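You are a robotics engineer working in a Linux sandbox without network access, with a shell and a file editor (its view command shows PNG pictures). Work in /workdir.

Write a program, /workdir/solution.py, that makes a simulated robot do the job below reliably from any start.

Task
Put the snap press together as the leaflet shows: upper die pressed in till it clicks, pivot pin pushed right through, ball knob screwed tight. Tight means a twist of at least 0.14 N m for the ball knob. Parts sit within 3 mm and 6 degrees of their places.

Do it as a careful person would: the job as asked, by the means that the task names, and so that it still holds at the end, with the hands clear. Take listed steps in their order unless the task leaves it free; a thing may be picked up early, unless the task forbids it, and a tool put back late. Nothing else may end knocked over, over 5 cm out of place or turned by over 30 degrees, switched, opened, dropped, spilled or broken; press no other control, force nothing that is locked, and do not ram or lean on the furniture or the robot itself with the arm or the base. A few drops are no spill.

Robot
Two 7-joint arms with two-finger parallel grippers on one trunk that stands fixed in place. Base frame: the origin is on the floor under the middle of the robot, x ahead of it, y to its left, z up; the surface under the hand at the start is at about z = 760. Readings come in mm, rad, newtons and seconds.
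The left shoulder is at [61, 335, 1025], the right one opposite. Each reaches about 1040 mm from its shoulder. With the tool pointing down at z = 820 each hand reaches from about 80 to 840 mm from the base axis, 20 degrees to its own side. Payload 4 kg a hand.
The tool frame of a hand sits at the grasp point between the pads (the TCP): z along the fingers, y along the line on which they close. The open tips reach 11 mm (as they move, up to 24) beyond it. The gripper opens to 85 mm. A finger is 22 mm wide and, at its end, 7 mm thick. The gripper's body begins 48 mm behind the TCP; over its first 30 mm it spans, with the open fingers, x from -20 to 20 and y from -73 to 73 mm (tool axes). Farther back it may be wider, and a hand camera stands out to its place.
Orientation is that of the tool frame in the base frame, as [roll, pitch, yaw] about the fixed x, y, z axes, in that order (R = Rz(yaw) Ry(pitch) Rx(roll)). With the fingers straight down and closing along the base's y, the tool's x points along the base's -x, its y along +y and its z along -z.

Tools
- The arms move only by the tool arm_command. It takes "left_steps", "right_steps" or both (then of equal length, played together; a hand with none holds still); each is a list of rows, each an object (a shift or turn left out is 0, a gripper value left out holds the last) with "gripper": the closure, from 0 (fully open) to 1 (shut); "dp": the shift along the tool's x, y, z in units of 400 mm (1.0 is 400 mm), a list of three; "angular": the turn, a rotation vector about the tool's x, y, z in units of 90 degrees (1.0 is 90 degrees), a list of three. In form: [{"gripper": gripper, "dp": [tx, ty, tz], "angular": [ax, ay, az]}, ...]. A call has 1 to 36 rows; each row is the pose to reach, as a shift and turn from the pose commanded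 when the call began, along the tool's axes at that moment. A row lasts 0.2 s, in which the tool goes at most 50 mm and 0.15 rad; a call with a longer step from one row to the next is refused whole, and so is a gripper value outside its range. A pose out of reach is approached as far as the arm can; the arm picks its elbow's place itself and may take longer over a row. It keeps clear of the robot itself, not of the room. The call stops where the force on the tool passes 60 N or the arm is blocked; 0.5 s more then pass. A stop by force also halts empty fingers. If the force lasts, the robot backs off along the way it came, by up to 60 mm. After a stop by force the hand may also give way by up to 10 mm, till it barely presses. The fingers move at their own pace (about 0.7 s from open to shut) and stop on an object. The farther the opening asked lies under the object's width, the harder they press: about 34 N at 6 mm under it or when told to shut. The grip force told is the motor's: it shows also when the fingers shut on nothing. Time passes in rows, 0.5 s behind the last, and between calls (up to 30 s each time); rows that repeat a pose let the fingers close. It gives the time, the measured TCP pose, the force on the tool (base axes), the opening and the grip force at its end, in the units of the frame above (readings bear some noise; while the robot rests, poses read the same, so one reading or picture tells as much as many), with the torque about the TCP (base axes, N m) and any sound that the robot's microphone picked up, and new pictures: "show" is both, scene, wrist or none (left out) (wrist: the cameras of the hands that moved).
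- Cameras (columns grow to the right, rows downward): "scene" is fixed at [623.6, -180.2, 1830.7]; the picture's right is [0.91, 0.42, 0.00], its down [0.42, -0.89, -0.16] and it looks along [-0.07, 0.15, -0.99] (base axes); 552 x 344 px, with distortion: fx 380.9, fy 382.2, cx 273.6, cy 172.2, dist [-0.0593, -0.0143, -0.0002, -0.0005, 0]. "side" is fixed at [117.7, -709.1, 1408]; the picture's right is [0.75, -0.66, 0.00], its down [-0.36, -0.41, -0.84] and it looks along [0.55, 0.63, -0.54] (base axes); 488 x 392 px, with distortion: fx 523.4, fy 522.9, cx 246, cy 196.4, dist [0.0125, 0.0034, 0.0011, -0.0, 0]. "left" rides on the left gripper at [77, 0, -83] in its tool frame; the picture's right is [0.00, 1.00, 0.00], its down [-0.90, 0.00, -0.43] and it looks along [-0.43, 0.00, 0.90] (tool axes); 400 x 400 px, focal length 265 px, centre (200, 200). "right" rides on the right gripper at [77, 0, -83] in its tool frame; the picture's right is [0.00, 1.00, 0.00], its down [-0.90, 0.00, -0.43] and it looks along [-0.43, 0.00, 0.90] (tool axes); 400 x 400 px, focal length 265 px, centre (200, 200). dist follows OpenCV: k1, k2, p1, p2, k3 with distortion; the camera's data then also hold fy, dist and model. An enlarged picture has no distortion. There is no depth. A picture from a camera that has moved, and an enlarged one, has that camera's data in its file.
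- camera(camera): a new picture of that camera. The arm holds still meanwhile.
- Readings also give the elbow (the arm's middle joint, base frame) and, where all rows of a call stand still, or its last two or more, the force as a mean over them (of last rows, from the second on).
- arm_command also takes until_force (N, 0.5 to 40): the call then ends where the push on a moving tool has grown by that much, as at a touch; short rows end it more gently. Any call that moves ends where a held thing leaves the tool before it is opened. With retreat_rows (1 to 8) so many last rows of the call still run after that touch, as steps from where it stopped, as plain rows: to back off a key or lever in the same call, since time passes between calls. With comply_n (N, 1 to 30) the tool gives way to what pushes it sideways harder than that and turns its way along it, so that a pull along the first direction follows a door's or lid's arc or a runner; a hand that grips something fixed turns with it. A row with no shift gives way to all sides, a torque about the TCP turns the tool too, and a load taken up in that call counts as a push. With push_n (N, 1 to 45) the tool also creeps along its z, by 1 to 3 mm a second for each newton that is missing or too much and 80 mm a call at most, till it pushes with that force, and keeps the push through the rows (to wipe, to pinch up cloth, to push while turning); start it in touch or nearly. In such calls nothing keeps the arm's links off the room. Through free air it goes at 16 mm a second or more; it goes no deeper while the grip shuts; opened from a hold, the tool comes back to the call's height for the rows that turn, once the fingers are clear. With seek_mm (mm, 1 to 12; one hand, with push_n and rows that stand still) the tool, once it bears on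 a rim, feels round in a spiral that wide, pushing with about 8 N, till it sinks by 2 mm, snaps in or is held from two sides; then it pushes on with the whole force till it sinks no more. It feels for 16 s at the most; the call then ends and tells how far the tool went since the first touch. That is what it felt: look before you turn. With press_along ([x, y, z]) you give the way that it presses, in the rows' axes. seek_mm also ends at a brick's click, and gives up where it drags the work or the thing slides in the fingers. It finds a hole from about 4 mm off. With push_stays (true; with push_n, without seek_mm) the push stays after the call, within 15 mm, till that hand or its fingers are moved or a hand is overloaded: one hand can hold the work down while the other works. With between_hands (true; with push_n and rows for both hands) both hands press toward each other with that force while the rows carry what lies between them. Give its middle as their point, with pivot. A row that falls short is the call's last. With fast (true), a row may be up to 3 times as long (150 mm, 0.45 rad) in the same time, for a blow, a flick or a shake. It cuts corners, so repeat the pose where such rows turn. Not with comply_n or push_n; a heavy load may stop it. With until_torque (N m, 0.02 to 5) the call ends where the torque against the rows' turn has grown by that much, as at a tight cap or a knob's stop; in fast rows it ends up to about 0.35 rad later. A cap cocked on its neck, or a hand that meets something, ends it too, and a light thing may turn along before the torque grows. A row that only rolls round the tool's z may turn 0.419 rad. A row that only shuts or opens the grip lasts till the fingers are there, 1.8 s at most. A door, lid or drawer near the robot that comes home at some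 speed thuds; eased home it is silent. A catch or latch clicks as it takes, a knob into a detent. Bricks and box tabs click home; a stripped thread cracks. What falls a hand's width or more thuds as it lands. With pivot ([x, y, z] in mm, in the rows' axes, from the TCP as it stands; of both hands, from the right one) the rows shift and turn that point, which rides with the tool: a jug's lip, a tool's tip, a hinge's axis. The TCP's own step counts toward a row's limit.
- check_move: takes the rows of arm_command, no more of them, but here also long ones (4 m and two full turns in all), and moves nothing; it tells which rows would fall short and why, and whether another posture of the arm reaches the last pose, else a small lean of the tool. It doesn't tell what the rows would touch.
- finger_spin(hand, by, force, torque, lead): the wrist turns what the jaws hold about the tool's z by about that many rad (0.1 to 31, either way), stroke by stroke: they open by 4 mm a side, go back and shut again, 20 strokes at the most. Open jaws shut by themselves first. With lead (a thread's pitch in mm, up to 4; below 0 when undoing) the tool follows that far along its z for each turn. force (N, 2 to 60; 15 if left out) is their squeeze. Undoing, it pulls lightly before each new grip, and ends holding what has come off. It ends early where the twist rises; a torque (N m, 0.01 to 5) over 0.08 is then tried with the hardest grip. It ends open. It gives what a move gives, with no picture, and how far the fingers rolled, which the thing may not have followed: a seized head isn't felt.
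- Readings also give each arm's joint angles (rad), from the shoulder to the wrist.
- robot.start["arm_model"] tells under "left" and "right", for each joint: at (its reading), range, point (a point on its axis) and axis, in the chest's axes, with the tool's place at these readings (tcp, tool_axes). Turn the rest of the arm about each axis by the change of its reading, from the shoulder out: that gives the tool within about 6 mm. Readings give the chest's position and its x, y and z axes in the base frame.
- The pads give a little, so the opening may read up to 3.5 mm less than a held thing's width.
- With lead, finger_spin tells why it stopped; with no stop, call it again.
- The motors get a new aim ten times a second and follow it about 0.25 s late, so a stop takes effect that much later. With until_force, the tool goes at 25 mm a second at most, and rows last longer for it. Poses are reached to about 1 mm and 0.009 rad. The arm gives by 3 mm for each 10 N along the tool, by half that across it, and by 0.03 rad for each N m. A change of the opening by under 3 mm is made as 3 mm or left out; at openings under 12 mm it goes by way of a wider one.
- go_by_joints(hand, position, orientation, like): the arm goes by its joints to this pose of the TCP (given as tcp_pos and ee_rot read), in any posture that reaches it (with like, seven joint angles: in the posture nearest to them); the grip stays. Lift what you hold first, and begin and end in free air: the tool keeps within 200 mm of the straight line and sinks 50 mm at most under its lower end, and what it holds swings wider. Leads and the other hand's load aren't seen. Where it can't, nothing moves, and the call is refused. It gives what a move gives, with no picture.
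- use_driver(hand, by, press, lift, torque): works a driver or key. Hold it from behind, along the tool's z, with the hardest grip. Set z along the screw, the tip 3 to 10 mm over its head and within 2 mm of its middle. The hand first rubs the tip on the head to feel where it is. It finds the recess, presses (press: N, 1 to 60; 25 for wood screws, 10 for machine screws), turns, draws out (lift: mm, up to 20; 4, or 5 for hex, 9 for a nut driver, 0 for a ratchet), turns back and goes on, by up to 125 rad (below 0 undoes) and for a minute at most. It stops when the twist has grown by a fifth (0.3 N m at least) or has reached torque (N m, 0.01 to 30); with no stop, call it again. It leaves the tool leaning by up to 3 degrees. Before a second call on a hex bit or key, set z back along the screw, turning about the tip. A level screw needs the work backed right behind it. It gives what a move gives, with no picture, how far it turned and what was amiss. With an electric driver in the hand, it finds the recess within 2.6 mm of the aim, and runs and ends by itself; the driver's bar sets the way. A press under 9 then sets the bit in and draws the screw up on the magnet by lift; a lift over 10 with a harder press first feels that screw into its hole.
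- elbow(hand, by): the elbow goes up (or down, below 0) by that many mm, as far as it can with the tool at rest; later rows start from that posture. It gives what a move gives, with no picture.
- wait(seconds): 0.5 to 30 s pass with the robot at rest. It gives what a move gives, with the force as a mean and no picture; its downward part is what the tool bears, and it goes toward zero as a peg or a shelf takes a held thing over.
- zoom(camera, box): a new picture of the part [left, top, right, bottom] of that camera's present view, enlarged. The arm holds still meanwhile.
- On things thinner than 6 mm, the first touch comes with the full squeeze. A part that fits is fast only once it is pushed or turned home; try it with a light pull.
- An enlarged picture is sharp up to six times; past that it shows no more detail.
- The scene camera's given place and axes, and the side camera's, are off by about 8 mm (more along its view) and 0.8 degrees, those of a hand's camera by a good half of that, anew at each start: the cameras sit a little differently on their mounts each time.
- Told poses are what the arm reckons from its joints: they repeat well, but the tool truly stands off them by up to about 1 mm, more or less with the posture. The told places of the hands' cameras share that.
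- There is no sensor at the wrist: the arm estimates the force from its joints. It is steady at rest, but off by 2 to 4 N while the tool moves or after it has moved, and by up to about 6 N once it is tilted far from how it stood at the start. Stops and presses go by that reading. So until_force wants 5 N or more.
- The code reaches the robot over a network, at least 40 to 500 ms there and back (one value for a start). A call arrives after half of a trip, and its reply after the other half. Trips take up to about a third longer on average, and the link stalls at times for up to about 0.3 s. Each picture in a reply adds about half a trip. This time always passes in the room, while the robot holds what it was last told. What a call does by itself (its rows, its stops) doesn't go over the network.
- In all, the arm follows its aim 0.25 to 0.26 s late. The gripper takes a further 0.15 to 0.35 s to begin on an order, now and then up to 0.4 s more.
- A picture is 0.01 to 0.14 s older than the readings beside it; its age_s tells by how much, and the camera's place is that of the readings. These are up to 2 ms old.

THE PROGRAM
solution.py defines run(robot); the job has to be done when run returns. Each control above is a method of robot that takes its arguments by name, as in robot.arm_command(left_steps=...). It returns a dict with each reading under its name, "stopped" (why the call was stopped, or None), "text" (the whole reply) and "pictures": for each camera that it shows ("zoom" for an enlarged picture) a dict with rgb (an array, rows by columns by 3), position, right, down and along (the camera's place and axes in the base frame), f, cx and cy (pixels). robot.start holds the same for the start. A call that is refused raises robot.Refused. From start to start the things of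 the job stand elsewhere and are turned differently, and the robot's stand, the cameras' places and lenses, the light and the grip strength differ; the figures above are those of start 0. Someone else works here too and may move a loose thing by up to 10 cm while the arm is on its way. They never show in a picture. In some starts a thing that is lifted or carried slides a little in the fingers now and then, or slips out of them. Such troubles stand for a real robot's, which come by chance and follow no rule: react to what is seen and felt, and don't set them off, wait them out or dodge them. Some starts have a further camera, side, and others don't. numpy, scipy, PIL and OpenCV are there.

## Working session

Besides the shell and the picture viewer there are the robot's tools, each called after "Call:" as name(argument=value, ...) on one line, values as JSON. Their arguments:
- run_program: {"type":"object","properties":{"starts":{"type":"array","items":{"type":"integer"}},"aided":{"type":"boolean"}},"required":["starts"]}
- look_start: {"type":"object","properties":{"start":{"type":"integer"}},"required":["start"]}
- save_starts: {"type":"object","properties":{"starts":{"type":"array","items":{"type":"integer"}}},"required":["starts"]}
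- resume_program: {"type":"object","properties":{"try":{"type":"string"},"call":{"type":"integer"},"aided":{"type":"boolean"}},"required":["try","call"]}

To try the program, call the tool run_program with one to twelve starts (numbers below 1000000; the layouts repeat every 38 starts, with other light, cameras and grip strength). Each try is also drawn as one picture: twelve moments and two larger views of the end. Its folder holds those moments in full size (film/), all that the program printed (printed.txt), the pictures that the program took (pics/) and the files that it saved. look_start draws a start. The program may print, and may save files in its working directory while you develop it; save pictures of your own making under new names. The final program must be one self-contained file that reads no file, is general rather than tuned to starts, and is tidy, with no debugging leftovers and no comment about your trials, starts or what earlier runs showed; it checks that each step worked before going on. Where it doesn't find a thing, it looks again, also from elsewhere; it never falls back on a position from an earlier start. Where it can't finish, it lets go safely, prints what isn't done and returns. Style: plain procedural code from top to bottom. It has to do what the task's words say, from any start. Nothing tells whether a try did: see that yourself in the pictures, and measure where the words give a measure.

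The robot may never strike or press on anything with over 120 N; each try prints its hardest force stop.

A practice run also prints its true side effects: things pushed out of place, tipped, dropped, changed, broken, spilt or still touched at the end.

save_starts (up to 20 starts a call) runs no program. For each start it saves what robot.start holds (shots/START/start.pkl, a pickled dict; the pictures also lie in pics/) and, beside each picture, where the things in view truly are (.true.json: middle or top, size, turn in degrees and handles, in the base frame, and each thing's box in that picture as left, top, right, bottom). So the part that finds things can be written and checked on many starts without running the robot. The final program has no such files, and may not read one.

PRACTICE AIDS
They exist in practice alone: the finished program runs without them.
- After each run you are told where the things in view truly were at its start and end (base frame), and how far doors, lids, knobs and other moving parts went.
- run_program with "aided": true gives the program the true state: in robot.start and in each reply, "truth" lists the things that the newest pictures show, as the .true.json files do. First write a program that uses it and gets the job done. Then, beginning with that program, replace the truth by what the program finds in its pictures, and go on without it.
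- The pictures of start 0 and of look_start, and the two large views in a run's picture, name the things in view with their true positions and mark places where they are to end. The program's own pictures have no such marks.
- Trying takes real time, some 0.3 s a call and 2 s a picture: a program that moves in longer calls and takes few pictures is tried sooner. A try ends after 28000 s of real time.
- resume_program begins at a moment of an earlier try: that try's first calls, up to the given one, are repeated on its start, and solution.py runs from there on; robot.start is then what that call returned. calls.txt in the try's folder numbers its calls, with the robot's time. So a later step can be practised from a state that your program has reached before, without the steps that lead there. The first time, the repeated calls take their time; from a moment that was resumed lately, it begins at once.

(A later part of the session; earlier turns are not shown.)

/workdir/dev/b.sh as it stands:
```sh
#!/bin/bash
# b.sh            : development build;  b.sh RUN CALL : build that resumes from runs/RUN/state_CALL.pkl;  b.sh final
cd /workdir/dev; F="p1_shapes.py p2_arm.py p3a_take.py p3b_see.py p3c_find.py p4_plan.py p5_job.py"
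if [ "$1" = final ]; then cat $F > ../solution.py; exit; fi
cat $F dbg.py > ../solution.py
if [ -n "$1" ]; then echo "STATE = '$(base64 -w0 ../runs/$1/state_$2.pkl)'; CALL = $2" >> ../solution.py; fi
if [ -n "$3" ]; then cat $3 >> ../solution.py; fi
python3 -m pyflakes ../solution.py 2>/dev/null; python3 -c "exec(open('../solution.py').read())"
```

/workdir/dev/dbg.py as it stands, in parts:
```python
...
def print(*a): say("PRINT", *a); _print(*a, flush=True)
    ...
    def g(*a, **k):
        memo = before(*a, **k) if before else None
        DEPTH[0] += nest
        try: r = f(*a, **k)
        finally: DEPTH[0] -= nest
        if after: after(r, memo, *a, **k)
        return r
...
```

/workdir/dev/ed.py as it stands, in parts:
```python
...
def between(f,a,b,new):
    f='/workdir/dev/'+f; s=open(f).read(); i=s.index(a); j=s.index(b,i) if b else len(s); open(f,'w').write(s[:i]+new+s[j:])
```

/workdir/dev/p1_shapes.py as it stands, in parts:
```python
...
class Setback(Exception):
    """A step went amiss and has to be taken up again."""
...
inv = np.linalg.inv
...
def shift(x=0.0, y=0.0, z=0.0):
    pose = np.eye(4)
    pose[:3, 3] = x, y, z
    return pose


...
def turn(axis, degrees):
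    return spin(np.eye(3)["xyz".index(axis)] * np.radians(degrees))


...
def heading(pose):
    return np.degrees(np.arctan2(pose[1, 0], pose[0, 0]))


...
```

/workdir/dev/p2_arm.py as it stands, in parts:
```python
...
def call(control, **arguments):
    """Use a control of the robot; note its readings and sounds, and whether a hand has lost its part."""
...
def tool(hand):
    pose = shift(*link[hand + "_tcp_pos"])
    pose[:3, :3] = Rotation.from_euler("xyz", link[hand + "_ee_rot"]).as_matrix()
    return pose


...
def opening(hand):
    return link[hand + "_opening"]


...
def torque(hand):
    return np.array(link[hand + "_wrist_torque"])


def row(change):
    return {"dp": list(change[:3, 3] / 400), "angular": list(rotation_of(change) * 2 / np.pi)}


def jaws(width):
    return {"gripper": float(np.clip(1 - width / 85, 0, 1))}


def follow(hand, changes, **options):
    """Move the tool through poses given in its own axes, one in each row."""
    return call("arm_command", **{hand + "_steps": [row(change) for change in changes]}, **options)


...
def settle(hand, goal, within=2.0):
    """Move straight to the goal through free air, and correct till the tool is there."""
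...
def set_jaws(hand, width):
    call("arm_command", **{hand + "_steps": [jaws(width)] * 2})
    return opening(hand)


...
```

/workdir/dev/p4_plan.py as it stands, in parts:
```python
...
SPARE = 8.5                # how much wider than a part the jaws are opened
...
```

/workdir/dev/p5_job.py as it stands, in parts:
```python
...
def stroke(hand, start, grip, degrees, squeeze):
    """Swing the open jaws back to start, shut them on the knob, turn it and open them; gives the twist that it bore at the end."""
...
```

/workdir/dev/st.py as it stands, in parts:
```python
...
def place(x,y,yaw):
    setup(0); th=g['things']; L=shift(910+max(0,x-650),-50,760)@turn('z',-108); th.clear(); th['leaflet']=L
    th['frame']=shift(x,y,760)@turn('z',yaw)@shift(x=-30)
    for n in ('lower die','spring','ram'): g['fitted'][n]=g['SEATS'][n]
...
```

```bash
cd /workdir/dev; cat p4_plan.py; cat feas.py | head -60
```

```text
# ---------------------------------------------------------------- grips and plans

SPARE = 8.5                # how much wider than a part the jaws are opened
BACK = shift(z=-55)        # from a grip to where the hand comes from and goes to
RAM_HEAD = 33.0            # the width of the ram's head
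HANDOVER = 6.0             # cost of passing a part to the other hand
RELAY = 16.0               # cost of laying a part down and taking it anew
SNAP = 36.0                # N that an arm should have for the upper die
UNGUARDED = 8.0            # cost of turning the knob with no finger on the pin


def slanted(slope, low, width):
    """The tool pose that has the z axis between its pads, with their lowest corner at low."""
    rise = 11 * np.cos(np.radians(slope)) + 6.5 * np.sin(np.radians(slope))
    return shift(z=low + rise) @ turn("y", 90 + slope) @ turn("z", 180) @ shift(z=6.5 - tip(width))


def grips(width, zone, slopes, low, base=LEVEL, sides=(0,), cost=0.0):
    """Ways to hold a part where it has this width. Two hands can hold different zones at once."""
    return [{"pose": base @ turn("z", side) @ slanted(slope, low, width) @ turn("z", flip), "width": width, "zone": zone,
             "cost": cost + 0.2 * rank} for rank, slope in enumerate(slopes) for side in sides for flip in (0, 180)]


def pinches(width, zone, z, slopes, depth=4.5):
    """Makeshift grips for a part that lies awkwardly: the fingertips reach only depth past its axis, at z."""
    return [grip for slope in slopes for grip in grips(width, zone, (0,), -11, shift(z=z) @ turn("y", slope) @ shift(x=depth - 6.5), cost=6)]


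def endways(low, high):
    """Makeshift grips on both ends, for a part that has rolled against something."""
    return grips(high - low, "ends", (0,), -11, shift(z=(low + high) / 2) @ turn("x", 90) @ shift(x=-1), cost=7)


GRIPS = {
    "lower die": grips(23.8, "body", (28, 36, 20, 44, 0, 60, 90), 16.5) + grips(9.4, "shank", (0,), -10, cost=1)
    + pinches(23.8, "body", 23, (-90, -55, -20, 15)) + endways(0, 31),
    "spring": grips(31.2, "top", (90, 70, 50, 30), 13) + grips(31.2, "top", (0,), 5, cost=1) + endways(0, 32),
    "ram": grips(15.8, "shank", (30, 20, 10, 0), 45) + grips(RAM_HEAD, "head", (90, 60, 30, 0), 80.5, sides=(0, 30, 60), cost=1)
    + grips(RAM_HEAD, "head", (60, 30), 85, cost=6) + pinches(15.8, "end", 18, (-90, -60, -30, 0, 30)),
    "upper die": grips(22, "body", (8, 15, 0), -9) + grips(8, "stem", (90, 80), 17)
    + grips(22, "body", (0, 15), 2, cost=6) + pinches(22, "body", 7, range(-90, 91, 30)) + endways(0, 24.5),
    "lever": [grip for x, cost in ((-95, 0), (-46, 1)) for grip in
              grips(11.6, x, (90, 70, 50), -4, shift(x=x), (0, 180), cost)
              + [grip for roll in (90, -90) for grip in grips(21.5, x, (90, 70), -3.5, shift(x=x) @ turn("x", roll), (0, 180), 1)]],
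    "pin": grips(17.9, "head", (0, 30, 60, 90), 1.5) + grips(7.7, "shaft", (0,), -40, cost=1)
    + pinches(17.9, "head", 6, range(-60, 61, 30)) + pinches(7.7, "shaft", -29, range(-90, 31, 30), 3.5) + endways(-38, 12),
    "knob": [grip for slope in (90, 75, 60, 45, 30) for grip in grips(35.6, slope, (slope,), 8.5, cost=(90 - slope) / 90)]
    + [grip for slope in range(-90, 91, 20) for grip in pinches(35.6, slope, 19, (slope,), 7)] + endways(0, 36.8),
}
# Deep grips for turning the knob, which would creep off the fingertips when they slip.
WRENCHES = [{**grip, "cost": (90 - slope) / 90} for slope in (90, 75, 60, 45, 30) for grip in pinches(35.6, slope, 19, (slope,), 13)]
# No grip: the upper die stands loose on the edges of level fingers, with the hand's camera above them.
LEDGE = {"pose": slanted(0, -22, 8) @ shift(z=5), "width": 8, "cost": 0}
TURNS = {name: np.array([turn("z", angle) for angle in range(0, 360, {"lever": 360, "ram": 90, "lower die": 4}.get(name, 15))]) for name in SEATS}

# For each part: the way it goes in, in the frame's axes, and how far before its seat it is held
# to be measured, is just clear of the rim, is surely past the rim, and is let go.
WAYS = {"lower die": ((0, 0, -1), 20, 17, 10.5, 0), "spring": ((0, 0, -1), 10, 6.5, 0.5, 0), "ram": ((0, 0, -1), 86, 49, 41, 37),
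        "upper die": ((0, 0, 1), 15, 11.5, 4.5, 1.5), "lever": ((0, 0, -1), 31, 28, 18, 0), "pin": ((0, 1, 0), 44, 40, 32, 0),
        "knob": ((0, 0, -1), 18, 14.5, 8.5, 7.5)}
LIFTS = {"lower die": 19, "ram": 25, "lever": 20, "knob": 18}
# How far from its place a part may be measured and still count as put in.
LIMITS = {"lower die": 3, "spring": 3.3, "ram": 5, "upper die": 4, "lever": 1.5, "pin": 20, "knob": 11}


def before_seat(name, distance):
    """The part's pose so far before its seat."""
    seat = fitted["lever"] @ inv(SEATS["lever"]) @ SEATS[name] if name == "knob" and "lever" in fitted else SEATS[name]
    return things["frame"] @ shift(*-np.multiply(WAYS[name][0], distance)) @ seat


def over_seat(name, pose):
    """Whether the part stands in the press, at its seat or somewhat above or below it."""
    return norm((pose - before_seat(name, 0))[:3, 3] * (1, 1, 0.5)) < 30


def lift_of(name, pose):
    """How far the part has to rise to be free of what it stands in."""
    if over_seat(name, pose) and WAYS[name][0][2] < 0:
        return max(12, (before_seat(name, WAYS[name][1]) - pose)[2, 3])
    return LIFTS.get(name, 12)


def jaw_states(name, grip, at_seat=False):
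    """The tool's balls with open jaws, with shut ones, and with the part between them."""
    shut = hand_balls(grip["width"])
    return hand_balls(parted(name, grip["width"], at_seat)), shut, np.r_[shut, part_balls(name, inv(grip["pose"]))]


def parted(name, width, at_seat):
    """The opening that lets a part go. At its seat the ram drops, and its head has to pass between the fingers."""
    return (RAM_HEAD if name == "ram" and at_seat else width) + SPARE


def present_grip(hand):
    return {"pose": inv(held[hand][1]), "width": held[hand][2], "cost": 0}


def rated(hand, grip, steps, obstacles, push=0, other_angles=None):
    """The paths in steps, given as (poses, balls), as plans: (cost, poses, first posture)."""
    paths = np.stack([poses for poses, _ in steps], 1)
    others = robot_balls(hand, arms[OTHER[hand]]["parked"] if other_angles is None else other_angles)
    costs, angles = rate_paths(hand, paths, [balls for _, balls in steps], obstacles, 0.5, others, push)
    return list(zip(costs + grip["cost"], paths, angles))


def easiest(plans):
    return min(plans, key=lambda plan: plan[0])


def plan_pick(hand, name, pose, grip):
    """In along the fingers to the grip (the third pose), up out of its holder, and on upward or backward."""
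    wide, shut, loaded = jaw_states(name, grip)
    at = np.tile(pose @ TURNS[name] @ grip["pose"], (2, 1, 1))
    lifted, upward = raised(at, lift_of(name, pose)), (np.arange(len(at)) < len(at) / 2)[:, None, None]
    steps = [(at @ BACK, wide), (at @ shift(z=-25), wide), (at, np.r_[wide, shut]), (lifted, shut)]
    steps += [(np.where(upward, raised(lifted, way), lifted @ shift(z=-way)), loaded) for way in (20, 40, 60)]
    return easiest(rated(hand, grip, steps, scene([name])))


def plan_seat(hand, name, grip):
    """In along the fingers to where the part is measured (the third pose), on to its seat, and back along the fingers."""
    wide, shut, loaded = jaw_states(name, grip, at_seat=True)
    _, wait, clear, _, end = WAYS[name]
    ready, entering, seated = (before_seat(name, distance) @ TURNS[name] @ grip["pose"] for distance in (wait, (clear + end) / 2, end))
    steps = [(ready @ BACK, loaded), (ready @ shift(z=-25), shut), (ready, shut), (entering, shut),
             (seated, np.r_[wide, shut]), (seated @ BACK, wide)]
    cost, path, angles = easiest(rated(hand, grip, steps, scene([name]), push=SNAP * (name == "upper die")))
    return (np.inf if name == "ram" and grip["width"] > 20 else cost), path, angles


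def plan_ledge():
    """With level fingers from beside the press (the first pose) in under the ram, and up; as (cost, path, posture, hand).

    The other hand must be able to stand the upper die on them there.
    """
    name, balls, plans = "upper die", hand_balls(LEDGE["width"]), []
    under, seated = (before_seat(name, distance) @ TURNS["lower die"] @ LEDGE["pose"] for distance in (7.5, 0))
    for hand, (up, aside, back) in itertools.product(HANDS, ((0, 0, 80), (25, 0, 70), (10, 65, 45), (10, -65, 45))):
        steps = [(poses, balls) for poses in (under @ shift(up, aside, -back), under @ shift(z=-40), under, seated)]
        cost, path, angles = easiest(rated(hand, LEDGE, steps, scene([name]), push=SNAP))
        if np.isfinite(cost):
            cost += min(plan_perch(hand, angles, OTHER[hand], name, grip)[0] for grip in GRIPS[name])
        plans.append((cost, path, angles, hand))
    return easiest(plans)


def plan_perch(low, low_angles, hand, name, grip):
    """Down with the part to over the low hand's level fingers (the third pose), onto them, and back along the fingers."""
    if hand == low:
        return np.inf, None, None
    wide, _, loaded = jaw_states(name, grip)
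    at = forward(arms[low], low_angles)[0][0] @ inv(LEDGE["pose"]) @ TURNS[name] @ grip["pose"]
    steps = [(raised(at, height), loaded) for height in (60, 45, 30)] + [(at, wide), (at @ BACK, wide)]
    return easiest(rated(hand, grip, steps, scene([name]), other_angles=low_angles))


def plan_lift(hand, grip):
    """In along the fingers to the head of the seated ram (the second pose), and a little up with it."""
    wide, shut, _ = jaw_states("ram", grip)
    at = before_seat("ram", 0) @ TURNS["ram"] @ grip["pose"]
    steps = [(at @ BACK, wide), (at, np.r_[wide, shut]), (raised(at, 8), shut)]
    return easiest(rated(hand, grip, steps, scene(["ram"]), other_angles=posture(OTHER[hand])))


def plan_strokes(hand, grip, other_angles):
    """In along the fingers to the knob on its stud (the second pose), and a quarter turn round with it.

    Jaws that shut across the lever are best: they bring it back to the middle at each stroke.
    """
    wide = jaw_states("knob", grip)[0]
    arc = [shift(*before_seat("knob", 3)[:3, 3]) @ TURNS["knob"] @ turn("z", -angle) @ grip["pose"] for angle in (0, 30, 60, 90)]
    plans = rated(hand, grip, [(poses, wide) for poses in (arc[0] @ BACK, *arc)], scene(["knob"]), other_angles=other_angles)
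    return easiest((cost + 1.5 * abs(path[1, :3, 1] @ things["frame"][:3, 0]), path, angles) for cost, path, angles in plans)


def plan_touch(hand, spots, others, push=0):
    """Down along a spot's z with shut fingertips till they are at the spot (the second pose)."""
    tips = [shift(x=(11 * np.sin(np.radians(slope)) - 6.5 * np.cos(np.radians(slope))) * (slope < 90)) @ slanted(slope, 0, 0) @ turn("z", flip)
            for slope in (90, 70, 50, 35, 20, 3) for flip in (0, 180)]
    tips = np.array([turn("z", side) @ pose for pose in tips for side in range(0, 360, 15)])
    paths = np.concatenate([np.stack([spot @ shift(z=40) @ tips, spot @ tips], 1) for spot in spots])
    costs, angles = rate_paths(hand, paths, [hand_balls(0)] * 2, scene(), 1.5, others, push)
    return easiest(zip(costs, paths, angles))


def plan_poke(hand, out):
    """Shut fingertips to just before the head of the pin, which stands out so far."""
    return plan_touch(hand, [before_seat("pin", out + 3) @ shift(z=12)], robot_balls(hand, arms[OTHER[hand]]["parked"]))


def plan_turning():
    """The easiest way to turn the knob, as (cost, path, posture, hand, grip, guard).

    The guard is a plan for the other hand to keep the loose pin from working out, or None if it can't get there.
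    """
    plans = []
    for hand in HANDS:
        other, poke = OTHER[hand], plan_poke(OTHER[hand], 0)
        choices = [(UNGUARDED, None, arms[other]["parked"])]
        if np.isfinite(poke[0]):
            choices.append((poke[0] / 2, poke, exact_postures(other, poke[1][1], poke[2])[0]))
        for (extra, guard, other_angles), grip in itertools.product(choices, WRENCHES):
            cost, path, angles = plan_strokes(hand, grip, other_angles)
            plans.append((cost + extra, path, angles, hand, grip, guard))
    return easiest(plans)


def free_spots(count):
    """Random points on the table, among the places where the things stood."""
    return chance.dirichlet(np.full(len(link["places"]), 0.4), count) @ link["places"]


def plan_rest(hand, onward=None):
    """Down to a free spot with the held part lying as it can rest (the second pose), and back along the fingers.

    Given the onward costs, the spot is one where the part is easily taken again.
    """
    name, carried, _ = held[hand]
    grip = present_grip(hand)
    wide, _, loaded = jaw_states(name, grip)
    tilts = [rest[0] @ twirl for rest in LOOKS[name][1] for twirl in TURNS[name][::max(1, len(TURNS[name]) // 12)]]
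    rests = np.array([laid(name, tilt, 0.5) @ grip["pose"] for tilt in tilts])
    drops = np.maximum(0, TABLE + 3 - (placed(rests, wide[:, :3])[..., 2] - wide[:, 3]).min(1))
    rests = [raised(rest, drop) for rest, drop in zip(rests, drops) if drop < drops.min() + 5]
    at = np.array([shift(*spot) @ turn("z", chance.uniform(0, 360)) @ rests[chance.integers(len(rests))] for spot in free_spots(2000)])
    lifted = {other: raised(pose, 100) for other, pose in scene().items()}
    gaps = room_gap(placed(raised(at, 100), loaded[:, :3]), loaded[:, 3], lifted)
    at = at[gaps >= min(25, np.quantile(gaps, 0.97))]
    plans = rated(hand, grip, [(raised(at, 50), loaded), (at, wide), (at @ BACK, wide)], scene())
    best = easiest(plans)
    if onward:
        plans = [(cost + min([plan[0] for plan in plan_fetch(name, path[1] @ carried, onward, np.inf)] + [99]), path, angles)
                 for cost, path, angles in sorted(plans, key=lambda plan: plan[0])[:10] if cost < best[0] + 3]
    return easiest(plans or [best])


def onward_costs(name, plan_end):
    """For each hand and grip, what it costs to get the part from there to where plan_end takes it."""
    costs = {hand: np.array([plan_end(hand, name, grip)[0] for grip in GRIPS[name]]) for hand in HANDS}
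    passing = np.array([[HANDOVER + a["cost"] if a["zone"] != b["zone"] else np.inf for b in GRIPS[name]] for a in GRIPS[name]])
    for hand in HANDS * 2:
        costs[hand] = np.minimum(costs[hand], (passing + costs[OTHER[hand]]).min(1))
    return costs


def plan_fetch(name, pose, onward, relay):
    """The ways to pick the part up, best first, as (cost, hand, grip, path, posture); relay is the cost by way of the table."""
    plans = []
    for hand in HANDS:
        for grip, rest in zip(GRIPS[name], np.minimum(onward[hand], relay)):
            if np.isfinite(rest):
                cost, path, angles = plan_pick(hand, name, pose, grip)
                plans.append((cost + rest, hand, grip, path, angles))
    return sorted((plan for plan in plans if np.isfinite(plan[0])), key=lambda plan: plan[0])


def plan_takes(name, giving, width, onward, budget):
    """Grips, as (cost, grip, pose), in which the other hand can take the part from this one."""
    def swept(pose, wide):
        return np.vstack([np.c_[placed(pose @ shift(z=-back), balls[:, :3]), balls[:, 3]]
                          for balls, back in ((hand_balls(wide), 0), (hand_balls(wide + SPARE), 0), (hand_balls(wide + SPARE), 20))])

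    giver, takes = swept(giving, width), []
    for grip, cost in zip(GRIPS[name], onward):
        if cost + HANDOVER < budget:
            poses, taker = TURNS[name] @ grip["pose"], swept(LEVEL, grip["width"])
            gaps = ball_gap(placed(poses, taker[:, :3]), taker[:, 3], giver, 8)
            takes += [(cost + (8 - gap) / 4, grip, pose) for gap, pose in zip(gaps, poses) if gap > 0.8]
    return sorted(takes, key=lambda take: take[0])


def plan_meeting(hand, onward, budget):
    """Where the hands can meet low over the table, if that leads on for less than the budget.

    Gives the giver's pose and posture, and the taker's grip, its pose in the part's axes and its posture; or None.
    """
    name, carried, width = held[hand]
    other, giving = OTHER[hand], inv(carried)
    takes = plan_takes(name, giving, width, onward[other], budget)
    if not takes:
        return None
    count = 5000
    parts = np.tile(LEVEL, (count, 1, 1))
    parts[:, :3, :3] = Rotation.from_quat(chance.normal(0, 1, (count, 4))).as_matrix()
    parts[:, :3, 3] = np.c_[free_spots(count), TABLE + 40 + 240 * chance.random(count) ** 2]
    parts = parts @ shift(*-middle_of(name, LEVEL))
    picks = (chance.random(count) ** 2 * len(takes)).astype(int)
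    gives, grabs = parts @ giving, parts @ np.array([takes[k][2] for k in picks])
    good = np.flatnonzero((gives[:, 2, 2] < 0.3) & (grabs[:, 2, 2] < 0.3))
    give_cost, give_angles = rate_paths(hand, np.stack([gives, gives @ BACK], 1)[good], [tool_balls(hand)] * 2, scene(), 18,
                                        robot_balls(hand, arms[other]["parked"]))
    grab_paths = np.stack([grabs @ BACK, grabs], 1)[good]
    cost = give_cost + rate_paths(other, grab_paths, [hand_balls(40)] * 2, scene(), 18, robot_balls(other, arms[hand]["parked"]))[0]
    cost += [takes[k][0] for k in picks[good]] + (parts[good, 2, 3] - TABLE) / 60
    for k in np.argsort(cost)[:30]:
        angles, strain = best_postures(other, grab_paths[k:k + 1], scene(), robot_balls(other, give_angles[k]))
        if np.isfinite(cost[k] + strain[0]):
            return gives[good[k]], give_angles[k], *takes[picks[good[k]]][1:], angles[0]
    return None
import sys,json,glob,pickle,time,numpy as np
sys.path.insert(0,'/workdir/dev'); import off
g=off.build('p1_shapes.py','p2_arm.py','p3a_take.py','p3b_see.py','p4_plan.py','x0.py'); G=type('G',(),g)
shift,turn=g['shift'],g['turn']
V=off.load(40)
def setup(n):
    T={}
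    for f in glob.glob(f'/workdir/shots/{n}/**/*.true.json',recursive=True):
        d=json.load(open(f))
        for t in (d if isinstance(d,list) else d.get('things',[])): T[t['name']]=t
    s=pickle.load(open(f'/workdir/shots/{n}/start.pkl','rb'))
    g['link'].update(V['link'],left_opening=30,right_opening=30,doubt=0)
    for h in ('left','right'):
        g['arms'][h]=g['load_arm'](V['arm_model'][h],np.array(V['chest'])); g['arms'][h]['parked']=g['posture'](h)
    th=g['things']; th.clear(); g['fitted'].clear(); g['held'].clear()
    for k,t in T.items():
        if k in g['NAMES']: th[g['NAMES'][k]]=g['true_pose'](t)
        if k=='lever rest': th['rest']=shift(*t['centre'][:2],760)@turn('z',t['yaw'])
        if 'leaflet' in k: th['leaflet']=shift(*t['centre'][:2],760)@turn('z',t['yaw'])
        if k=='press lever' and t['tilt']>60: th['lever']=shift(*t['centre'][:2],0)@turn('z',t['yaw'])@g['laid']('lever',turn('x',90))
        if k=='press lever' and 0<t['tilt']<60: th['lever']=g['raised'](th['lever'],8)
    if 'ram' not in th: return False
    y=T['square ram']['yaw']
    th['rack']=shift(*(th['ram'][:2,3]+th['knob'][:2,3])/2,760)@turn('z',y)
    if 'leaflet' not in th: th['leaflet']=shift(*th['ram'][:2,3],760)@turn('z',y)@shift(80,230,0)
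    th['cradle']=shift(*th['pin'][:2,3],760)@turn('z',g['heading'](th['pin']@g['FLAT']))@shift(x=21)
    g['link']['places']=np.array([g['middle_of'](k,th[k])[:2] for k in th if k!='leaflet'])
    return True
def desc(name,grip): 
    p=grip['pose']; return '%s/%d%s'%(grip['zone'],round(np.degrees(np.arcsin(-p[2,2]))),'f' if p[2,0]<-0.01 else '')
def way(h,a,b):
    t=time.time(); w=g['find_way'](h,a,b,g['scene']())
    if w is None: return '[NOWAY]'
    stops=[s for x,y in zip(w,w[1:]) for s in g['short_swings'](h,x,y)]
    P=g['forward'](g['arms'][h],stops)[0]@g['held'][h][1]
    return '[%d/%d h%d %.0fs]'%(len(w)-1,len(stops),np.median(P[:,2,3])-760,time.time()-t)
if __name__=='__main__':
  inv=np.linalg.inv
  for n in map(int,sys.argv[1:]):
    if not setup(n): continue
    out=[]; t0=time.time()
    for name in g['SEATS']:
        on=g['onward_costs'](name,g['plan_seat']); relay=min(c.min() for c in on.values())+g['RELAY']; d=name[:3]+':'; g['held'].clear()
        for _ in range(6):
            if not g['held']:
                plans=g['plan_fetch'](name,g['things'][name],on,relay)
                if not plans: d+='NONE(seat %s)'%[round(float(on[h].min()),1) for h in on]; break
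                c,h,grip,path,q=plans[0]; pose=inv(g['things'].pop(name))@path[2]; d+='%s %s %.1f'%(h[0],desc(name,grip),c)
                g['held'][h]=(name,inv(pose),grip['width']); g['link'][h+'_opening']=grip['width']; q=g['exact_postures'](h,path[-1],q[None])[0]
            c,path,q2=g['plan_seat'](h,name,g['present_grip'](h))
            m=g['plan_meeting'](h,on,min(c,relay))
            if m:
                d+=way(h,q,m[1]); z=g['middle_of'](name,m[0]@g['held'][h][1])[2]-760
                g['held'].clear(); h=g['OTHER'][h]; grip,pose,q=m[2:]; d+=' >%s %s z%d'%(h[0],desc(name,grip),z); g['held'][h]=(name,inv(pose),grip['width']); g['link'][h+'_opening']=grip['width']
                q=g['exact_postures'](h,m[0]@inv(inv(m[0])@m[0])@np.eye(4) if 0 else g['forward'](g['arms'][h],q)[0][0]@shift(z=55),q[None])[0]
            elif c<relay: d+=way(h,q,q2)+' seat %.1f'%c; break
            else:
                c,path,q2=g['plan_rest'](h,on); g['things'][name]=path[1]@g['held'][h][1]; g['held'].clear(); relay+=3*g['RELAY']; d+=' RELAY%s %.0f '%(path[1][:2,3].round(),c)
        else: d+=' FAIL'
        out.append(d); g['held'].clear(); g['link'].update(left_opening=30,right_opening=30)
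```

```bash
cd /workdir/dev; python3 - <<'E'
import sys; sys.path.insert(0,'.')
from ed import *
between('p5_job.py','def stroke(','def centre_knob','''def stroke(hand, start, grip, degrees, squeeze):
    """Swing the open jaws back to start, shut them on the knob, turn it and open them; gives the twist that it bore at the end."""
    def arc(first, last):
        return [inv(tool(hand)) @ start @ inv(grip["pose"]) @ turn("z", -angle) @ shift(z=-angle / 150) @ grip["pose"]
                for angle in np.linspace(first, last, 2 + int(abs(last - first) / 7.6))[1:]]

    if follow(hand, arc(heading(start @ inv(tool(hand))), 0))["stopped"]:
        raise Setback("the fingers met something beside the knob")
    settle(hand, start, 0.7)
    reply = call("arm_command", **{hand + "_steps": [jaws(grip["width"] - squeeze)] * 2 + [row(change) for change in arc(0, degrees)]})
    loaded, width = torque(hand), opening(hand)
    set_jaws(hand, grip["width"] + SPARE)
    if reply["stopped"] or abs(width - grip["width"]) > 3.5:
        raise Setback("the fingers lost the knob")
    borne, along = loaded - torque(hand), tool(hand)[:3, 2]
    return min(borne[2], borne @ along / along[2])


''')
E
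cat ed.py; sed -n '/^def stroke/,/^def leave_knob/p' p5_job.py | tail -32 | head -12; cat st.py | head -30
```

```text
def sub(f,a,b):
    f='/workdir/dev/'+f; s=open(f).read(); assert s.count(a)==1,(f,a,s.count(a)); open(f,'w').write(s.replace(a,b))
def between(f,a,b,new):
    f='/workdir/dev/'+f; s=open(f).read(); i=s.index(a); j=s.index(b,i) if b else len(s); open(f,'w').write(s[:i]+new+s[j:])
    set_jaws(hand, grip["width"] + SPARE)
    if reply["stopped"] or abs(width - grip["width"]) > 3.5:
        raise Setback("the fingers lost the knob")
    borne, along = loaded - torque(hand), tool(hand)[:3, 2]
    return min(borne[2], borne @ along / along[2])


def centre_knob():
    """Bring the lever to the middle of its fork by the knob, with a finger of the other hand before the pin's head.

    Gives the hand, its pose with open jaws round the knob, the grip, and the other hand's plan.
    """
from feas import *
np.set_printoptions(precision=2,suppress=True,linewidth=200)
def S(h,q,push):
    T,P,A=g['forward'](g['arms'][h],q); return float(g['strength'](h,T,P[:,3:4],P[:,5:6],push)[0,0])
def place(x,y,yaw):
    setup(0); th=g['things']; L=shift(910+max(0,x-650),-50,760)@turn('z',-108); th.clear(); th['leaflet']=L
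    th['frame']=shift(x,y,760)@turn('z',yaw)@shift(x=-30)
    for n in ('lower die','spring','ram'): g['fitted'][n]=g['SEATS'][n]
def low(h,ledge=False):
    name='upper die'
    if ledge:
        balls=g['hand_balls'](8); under,seated=(g['before_seat'](name,d)@g['TURNS']['lower die']@g['LEDGE']['pose'] for d in (7.5,0)); pl=[]
        for up,aside,back in ((0,0,80),(25,0,70),(10,65,45),(10,-65,45)):
            pl.append(g['easiest'](g['rated'](h,g['LEDGE'],[(p,balls) for p in (under@shift(up,aside,-back),under@shift(z=-40),under,seated)],g['scene']([name]),push=g['SNAP'])))
        c,path,q=g['easiest'](pl); at=path[-1]
    else:
        c,path,q=g['easiest'](g['plan_seat'](h,name,gr) for gr in g['GRIPS'][name][:6]); at=path[-2]
    if np.isinf(c): return '   --   '
    q=g['exact_postures'](h,at,q[None])[0]; o=g['OTHER'][h]
    c2,p2,q2=g['plan_touch'](o,[g['things']['frame']@shift(z=200)],g['robot_balls'](o,q),push=-40)
    return '%s%2.0f/%2.0f c%4.1f'%(h[0],S(h,q,1),0 if np.isinf(c2) else S(o,g['exact_postures'](o,p2[1],q2[None])[0],-1),c)
if __name__=='__main__':
    setup(0); print(S('left',[0.07,1.88,-1.4,1.32,0.59,-0.66,1.17],1),S('left',[0.68,0.76,-0.31,1.11,0.85,0.88,-1.1],-1))
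    for x,y in ((723,-258),(662,-193),(696,-70),(526,-155),(467,-26),(670,40)):
        for yaw in (-90,0,90,180):
            place(x,y,yaw); print(x,y,yaw,'|',low('left'),low('right'),'| ledge',low('left',1),low('right',1),flush=True)
```

```bash
cd /workdir/dev; cat > pk.py <<'E'
from st import *
def poke(x,y,yaw,leaf=None):
    place(x,y,yaw); th=g['things']
    if leaf: th['leaflet']=shift(*leaf[:2],760)@turn('z',leaf[2])
    for n in ('upper die','lever','pin','knob'): g['fitted'][n]=g['SEATS'][n]
    return ['%.1f'%g['plan_poke'](h,4.7)[0] for h in ('left','right')], ['%.1f'%g['plan_poke'](h,0)[0] for h in ('left','right')]
print(poke(696,-70,84,(957,54,-108)))
for x,y in ((723,-258),(696,-70),(526,-155),(467,-26),(670,40)):
    print(x,y,[ (yaw,min(map(float,poke(x,y,yaw)[0]))) for yaw in range(0,360,30)],flush=True)
E
time python3 pk.py
```

```text
(['inf', '2.5'], ['inf', '3.1'])
723 -258 [(0, 0.0), (30, 0.1), (60, 0.1), (90, inf), (120, 0.1), (150, 0.0), (180, 0.0), (210, 0.0), (240, 0.0), (270, 0.1), (300, 0.0), (330, 0.0)]
696 -70 [(0, 0.0), (30, 0.1), (60, 0.1), (90, inf), (120, 0.1), (150, 0.0), (180, 0.0), (210, 0.1), (240, 0.0), (270, 0.1), (300, 0.0), (330, 0.0)]
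526 -155 [(0, 0.0), (30, 0.0), (60, 0.1), (90, 0.1), (120, 0.1), (150, 0.0), (180, 0.0), (210, 0.1), (240, 0.1), (270, 0.0), (300, 0.0), (330, 0.0)]
467 -26 [(0, 0.0), (30, 0.0), (60, 0.1), (90, 0.1), (120, 0.1), (150, 0.0), (180, 0.1), (210, 0.1), (240, 0.1), (270, 0.0), (300, 0.0), (330, 0.1)]
670 40 [(0, 0.0), (30, 0.0), (60, 0.1), (90, 2.0), (120, 0.1), (150, 0.0), (180, 0.0), (210, 0.0), (240, 0.0), (270, 0.0), (300, 0.0), (330, 0.0)]
real	0m19.568s
user	0m23.275s
sys	0m0.431s
```

```bash
cd /workdir/dev; cat > pk2.py <<'E'
from st import *
place(696,-70,90); th=g['things']
for n in ('upper die','lever','pin','knob'): g['fitted'][n]=g['SEATS'][n]
spot=g['before_seat']('pin',3)@shift(z=12); print(spot)
sl=g['slanted']
for slope in (35,20,3):
  for flip in (0,180):
    tip=shift(x=(11*np.sin(np.radians(slope))-6.5*np.cos(np.radians(slope))))@sl(slope,0,0)@turn('z',flip)
    P=np.array([spot@turn('z',s)@tip for s in range(0,360,15)])
    b=g['hand_balls'](0); ok=P[:,2,2]<-0.6
    paths=np.stack([np.array([spot@shift(z=40)@turn('z',s)@tip for s in range(0,360,15)]),P],1)[ok]
    print(slope,flip,P[ok,2,2],g['room_gap'](g['placed'](P[ok],b[:,:3]),b[:,3],g['scene']()), [ (g['all_postures'](h,paths)[3].all(1)*1, g['best_postures'](h,paths,g['scene'](),g['robot_balls'](h))[1]) for h in ('right',)])
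print(g['arms']['right']['lengths'], g['arms']['right']['shoulder'])
E
python3 pk2.py
```

```text
[[  0.   -0.    1.  727. ]
 [  1.    0.   -0.  -14.7]
 [  0.    1.    0.  968.2]
 [  0.    0.    0.    1. ]]
35 0 [-0.71 -0.79 -0.82 -0.79 -0.71] [4.37 4.37 4.37 4.37 4.37] [(array([0, 0, 0, 0, 0]), array([inf, inf, inf, inf, inf]))]
35 180 [-0.71 -0.79 -0.82 -0.79 -0.71] [4.37 4.37 4.37 4.37 4.37] [(array([0, 0, 0, 0, 0]), array([inf, inf, inf, inf, inf]))]
20 0 [-0.66 -0.81 -0.91 -0.94 -0.91 -0.81 -0.66] [3.99 3.99 3.99 3.99 3.99 3.99 3.99] [(array([0, 0, 0, 0, 0, 0, 0]), array([inf, inf, inf, inf, inf, inf, inf]))]
20 180 [-0.66 -0.81 -0.91 -0.94 -0.91 -0.81 -0.66] [3.99 3.99 3.99 3.99 3.99 3.99 3.99] [(array([0, 0, 0, 0, 0, 0, 0]), array([inf, inf, inf, inf, inf, inf, inf]))]
3 0 [-0.71 -0.86 -0.96 -1.   -0.96 -0.86 -0.71] [3.18 3.18 3.18 3.18 3.18 3.18 3.18] [(array([0, 0, 0, 0, 0, 0, 0]), array([inf, inf, inf, inf, inf, inf, inf]))]
3 180 [-0.71 -0.86 -0.96 -1.   -0.96 -0.86 -0.71] [3.18 3.18 3.18 3.18 3.18 3.18 3.18] [(array([0, 0, 0, 0, 0, 0, 0]), array([inf, inf, inf, inf, inf, inf, inf]))]
[420.76 314.37 309.5 ] [  60.14 -335.28 1024.7 ]
```

```bash
cd /workdir/dev; ./b.sh
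```

```text
(no output)
```

Call:
run_program(starts=[58,59,61,62,65,97,99,103], aided=false)

```text
start 58: the program ran to its end; ended at 1959 s after 1076 calls; force stops 0; side effects: none; picture: runs/051_start58/film.png
truly, at the start (base frame, mm): 
truly, at the end (base frame, mm): snap press frame middle [696.0, -70.0, 872.0], turned 84.0 degrees; lower die middle [692.0, -99.0, 801.0], turned -91.0 degrees; return spring middle [693.0, -100.0, 928.0], turned 31.0 degrees; square ram middle [692.0, -100.0, 910.0], turned -96.0 degrees; press lever middle [692.0, -101.0, 974.0], turned 84.0 degrees; pivot pin middle [704.0, -16.0, 968.0], turned 84.0 degrees; upper die middle [692.0, -100.0, 860.0], turned -62.0 degrees; ball knob middle [682.0, -199.0, 997.0], turned -126.0 degrees; interfacing sheet middle [662.0, -713.0, 760.0], its own corners [[809.0, -939.0, 760.0], [906.0, -612.0, 760.0], [522.0, -494.0, 760.0], [425.0, -822.0, 761.0]], 100% lying open
lower die: the lower die didn't go in
The press is put together.

start 59: the program ran to its end; ended at 1611 s after 968 calls; force stops 0; side effects: none; picture: runs/051_start59/film.png
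truly, at the start (base frame, mm): snap press frame middle [591.0, 30.0, 872.0], turned -109.0 degrees; lower die middle [706.0, 285.0, 786.0], turned -104.0 degrees; return spring middle [531.0, 368.0, 776.0], turned -14.0 degrees; square ram middle [717.0, 329.0, 812.0], turned -104.0 degrees; press lever middle [408.0, -176.0, 785.0], turned 124.0 degrees; pivot pin middle [587.0, -173.0, 778.0], turned -127.0 degrees; upper die middle [621.0, 224.0, 772.0], turned -97.0 degrees; ball knob middle [695.0, 242.0, 804.0], turned -104.0 degrees; lever rest middle [418.0, -142.0, 768.0], turned -114.0 degrees; pin cradle middle [593.0, -178.0, 769.0], turned -127.0 degrees; die rack middle [706.0, 285.0, 779.0], turned -104.0 degrees
truly, at the end (base frame, mm): snap press frame middle [591.0, 30.0, 872.0], turned -109.0 degrees; lower die middle [601.0, 58.0, 801.0], turned -144.0 degrees; return spring middle [600.0, 59.0, 928.0], turned -4.0 degrees; square ram middle [601.0, 59.0, 910.0], turned 161.0 degrees; press lever middle [602.0, 61.0, 974.0], turned -109.0 degrees; pivot pin middle [570.0, -20.0, 968.0], turned -109.0 degrees; upper die middle [601.0, 59.0, 860.0], turned 47.0 degrees; ball knob middle [635.0, 154.0, 997.0], turned -109.0 degrees; interfacing sheet middle [612.0, -613.0, 760.0], its own corners [[758.0, -839.0, 760.0], [855.0, -512.0, 760.0], [472.0, -395.0, 760.0], [375.0, -722.0, 761.0]], 100% lying open
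spring: the spring is no longer where it was
The press is put together.

start 61: the program ran to its end; ended at 2448 s after 1376 calls; force stops 0; side effects: none; picture: runs/051_start61/film.png
truly, at the start (base frame, mm): snap press frame middle [607.0, -13.0, 872.0], turned 53.0 degrees; lower die middle [720.0, 228.0, 786.0], turned -88.0 degrees; return spring middle [506.0, 165.0, 776.0], turned -174.0 degrees; square ram middle [718.0, 273.0, 812.0], turned -88.0 degrees; press lever middle [356.0, -159.0, 777.0], turned -108.0 degrees; pivot pin middle [676.0, -211.0, 778.0], turned -91.0 degrees; upper die middle [614.0, 159.0, 772.0], turned -126.0 degrees; ball knob middle [721.0, 183.0, 804.0], turned -88.0 degrees; lever rest middle [423.0, -172.0, 768.0], turned -108.0 degrees; pin cradle middle [684.0, -212.0, 769.0], turned -91.0 degrees
truly, at the end (base frame, mm): snap press frame middle [609.0, -13.0, 872.0], turned 54.0 degrees; lower die middle [591.0, -37.0, 801.0], turned -74.0 degrees; return spring middle [591.0, -38.0, 928.0], turned 165.0 degrees; square ram middle [591.0, -37.0, 910.0], turned -126.0 degrees; press lever middle [590.0, -40.0, 974.0], turned 54.0 degrees; pivot pin middle [643.0, 29.0, 968.0], turned 52.0 degrees; upper die middle [591.0, -37.0, 860.0], turned -116.0 degrees; ball knob middle [532.0, -119.0, 997.0], turned -124.0 degrees; interfacing sheet middle [612.0, -663.0, 760.0], its own corners [[758.0, -889.0, 760.0], [855.0, -562.0, 760.0], [472.0, -445.0, 760.0], [375.0, -772.0, 761.0]], 100% lying open
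lever: the lever isn't in its place
lever: the lever didn't go in
The press is put together.

start 62: the program ran to its end; ended at 1562 s after 880 calls; force stops 0; side effects: none; picture: runs/051_start62/film.png
truly, at the start (base frame, mm): snap press frame middle [563.0, -36.0, 872.0], turned -11.0 degrees; lower die middle [687.0, 135.0, 786.0], turned -86.0 degrees; return spring middle [609.0, 130.0, 776.0], turned -149.0 degrees; square ram middle [684.0, 180.0, 812.0], turned -86.0 degrees; press lever middle [367.0, -194.0, 777.0], turned 86.0 degrees; pivot pin middle [566.0, -173.0, 778.0], turned -90.0 degrees; upper die middle [551.0, 82.0, 772.0], turned -68.0 degrees; ball knob middle [691.0, 90.0, 804.0], turned -86.0 degrees; lever rest middle [434.0, -225.0, 768.0], turned -100.0 degrees; pin cradle middle [575.0, -173.0, 769.0], turned -90.0 degrees; die rack middle [687.0, 135.0, 779.0], turned -86.0 degrees
truly, at the end (base frame, mm): snap press frame middle [563.0, -36.0, 872.0], turned -11.0 degrees; lower die middle [534.0, -30.0, 801.0], turned -100.0 degrees; return spring middle [533.0, -32.0, 928.0], turned -147.0 degrees; square ram middle [533.0, -31.0, 910.0], turned -101.0 degrees; press lever middle [532.0, -30.0, 974.0], turned -11.0 degrees; pivot pin middle [617.0, -50.0, 968.0], turned -11.0 degrees; upper die middle [533.0, -31.0, 860.0], turned -126.0 degrees; ball knob middle [436.0, -11.0, 997.0], turned -112.0 degrees; interfacing sheet middle [612.0, -713.0, 760.0], its own corners [[759.0, -939.0, 760.0], [856.0, -612.0, 760.0], [472.0, -494.0, 760.0], [375.0, -822.0, 761.0]], 100% lying open
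The press is put together.

start 65: the program ran to its end; ended at 1679 s after 973 calls; force stops 0; side effects: none; picture: runs/051_start65/film.png
truly, at the start (base frame, mm): snap press frame middle [723.0, -259.0, 872.0], turned -88.0 degrees; lower die middle [736.0, -52.0, 786.0], turned -124.0 degrees; return spring middle [581.0, -168.0, 776.0], turned 89.0 degrees; square ram middle [761.0, -15.0, 812.0], turned -124.0 degrees; press lever middle [424.0, -263.0, 768.0], turned -107.0 degrees; pivot pin middle [584.0, -268.0, 778.0], turned -124.0 degrees; upper die middle [601.0, 130.0, 772.0], turned -85.0 degrees; ball knob middle [710.0, -90.0, 804.0], turned -124.0 degrees; lever rest middle [471.0, -320.0, 768.0], turned -111.0 degrees; pin cradle middle [590.0, -273.0, 769.0], turned -124.0 degrees
truly, at the end (base frame, mm): snap press frame middle [723.0, -259.0, 872.0], turned -88.0 degrees; lower die middle [722.0, -229.0, 801.0], turned -132.0 degrees; return spring middle [723.0, -229.0, 928.0], turned 107.0 degrees; square ram middle [722.0, -228.0, 910.0], turned -88.0 degrees; press lever middle [722.0, -227.0, 974.0], turned -88.0 degrees; pivot pin middle [722.0, -314.0, 968.0], turned -88.0 degrees; upper die middle [722.0, -228.0, 860.0], turned 157.0 degrees; ball knob middle [717.0, -129.0, 997.0], turned -108.0 degrees; lever rest middle [471.0, -320.0, 768.0], turned -111.0 degrees
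The press is put together.

start 97: the program ran to its end; ended at 1825 s after 936 calls; force stops 0; side effects: none; picture: runs/051_start97/film.png
truly, at the start (base frame, mm): snap press frame middle [591.0, 30.0, 872.0], turned -109.0 degrees; lower die middle [706.0, 285.0, 786.0], turned -104.0 degrees; return spring middle [531.0, 368.0, 776.0], turned -14.0 degrees; square ram middle [717.0, 329.0, 812.0], turned -104.0 degrees; press lever middle [408.0, -176.0, 785.0], turned 124.0 degrees; pivot pin middle [587.0, -173.0, 778.0], turned -127.0 degrees; upper die middle [621.0, 224.0, 772.0], turned -97.0 degrees; ball knob middle [695.0, 242.0, 804.0], turned -104.0 degrees; lever rest middle [418.0, -142.0, 768.0], turned -114.0 degrees
truly, at the end (base frame, mm): snap press frame middle [591.0, 30.0, 872.0], turned -109.0 degrees; lower die middle [601.0, 58.0, 801.0], turned -144.0 degrees; return spring middle [602.0, 58.0, 928.0], turned -35.0 degrees; square ram middle [601.0, 59.0, 910.0], turned 161.0 degrees; press lever middle [602.0, 61.0, 974.0], turned -110.0 degrees; pivot pin middle [570.0, -21.0, 968.0], turned -109.0 degrees; upper die middle [601.0, 59.0, 860.0], turned 56.0 degrees; ball knob middle [635.0, 153.0, 997.0], turned -109.0 degrees; interfacing sheet middle [612.0, -613.0, 760.0], its own corners [[758.0, -839.0, 760.0], [855.0, -512.0, 760.0], [472.0, -395.0, 760.0], [375.0, -722.0, 761.0]], 100% lying open
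The press is put together.

start 99: the program ran to its end; ended at 1549 s after 919 calls; force stops 0; side effects: none; picture: runs/051_start99/film.png
truly, at the start (base frame, mm): snap press frame middle [607.0, -13.0, 872.0], turned 53.0 degrees; lower die middle [720.0, 229.0, 786.0], turned -88.0 degrees; return spring middle [506.0, 165.0, 776.0], turned -174.0 degrees; square ram middle [718.0, 274.0, 812.0], turned -88.0 degrees; press lever middle [356.0, -159.0, 777.0], turned -107.0 degrees; pivot pin middle [676.0, -210.0, 778.0], turned -91.0 degrees; upper die middle [614.0, 159.0, 772.0], turned -126.0 degrees; ball knob middle [721.0, 184.0, 804.0], turned -88.0 degrees; lever rest middle [423.0, -172.0, 768.0], turned -108.0 degrees
truly, at the end (base frame, mm): snap press frame middle [607.0, -13.0, 872.0], turned 53.0 degrees; lower die middle [590.0, -37.0, 801.0], turned -75.0 degrees; return spring middle [590.0, -38.0, 928.0], turned 164.0 degrees; square ram middle [589.0, -37.0, 910.0], turned -126.0 degrees; press lever middle [589.0, -38.0, 974.0], turned 53.0 degrees; pivot pin middle [643.0, 29.0, 968.0], turned 51.0 degrees; upper die middle [589.0, -37.0, 860.0], turned -82.0 degrees; ball knob middle [529.0, -116.0, 997.0], turned -125.0 degrees; interfacing sheet middle [612.0, -663.0, 760.0], its own corners [[759.0, -889.0, 760.0], [856.0, -562.0, 760.0], [472.0, -444.0, 760.0], [375.0, -772.0, 761.0]], 100% lying open
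The press is put together.

start 103: the program ran to its end; ended at 1626 s after 992 calls; force stops 0; side effects: none; picture: runs/051_start103/film.png
truly, at the start (base frame, mm): snap press frame middle [723.0, -259.0, 872.0], turned -88.0 degrees; lower die middle [736.0, -52.0, 786.0], turned -124.0 degrees; return spring middle [581.0, -168.0, 776.0], turned 89.0 degrees; square ram middle [761.0, -15.0, 812.0], turned -124.0 degrees; press lever middle [424.0, -263.0, 768.0], turned -107.0 degrees; pivot pin middle [584.0, -268.0, 778.0], turned -124.0 degrees; upper die middle [601.0, 130.0, 772.0], turned -85.0 degrees; ball knob middle [710.0, -90.0, 804.0], turned -124.0 degrees; lever rest middle [471.0, -320.0, 768.0], turned -111.0 degrees; pin cradle middle [590.0, -273.0, 769.0], turned -124.0 degrees; die rack middle [736.0, -52.0, 779.0], turned -124.0 degrees
truly, at the end (base frame, mm): snap press frame middle [708.0, -260.0, 872.0], turned -82.0 degrees; lower die middle [704.0, -230.0, 801.0], turned -34.0 degrees; return spring middle [703.0, -230.0, 928.0], turned 105.0 degrees; square ram middle [704.0, -230.0, 910.0], turned -82.0 degrees; press lever middle [704.0, -229.0, 974.0], turned -82.0 degrees; pivot pin middle [713.0, -315.0, 968.0], turned -82.0 degrees; upper die middle [704.0, -230.0, 860.0], turned -122.0 degrees; ball knob middle [690.0, -132.0, 997.0], turned -117.0 degrees; lever rest middle [471.0, -320.0, 768.0], turned -111.0 degrees
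The press is put together.
```

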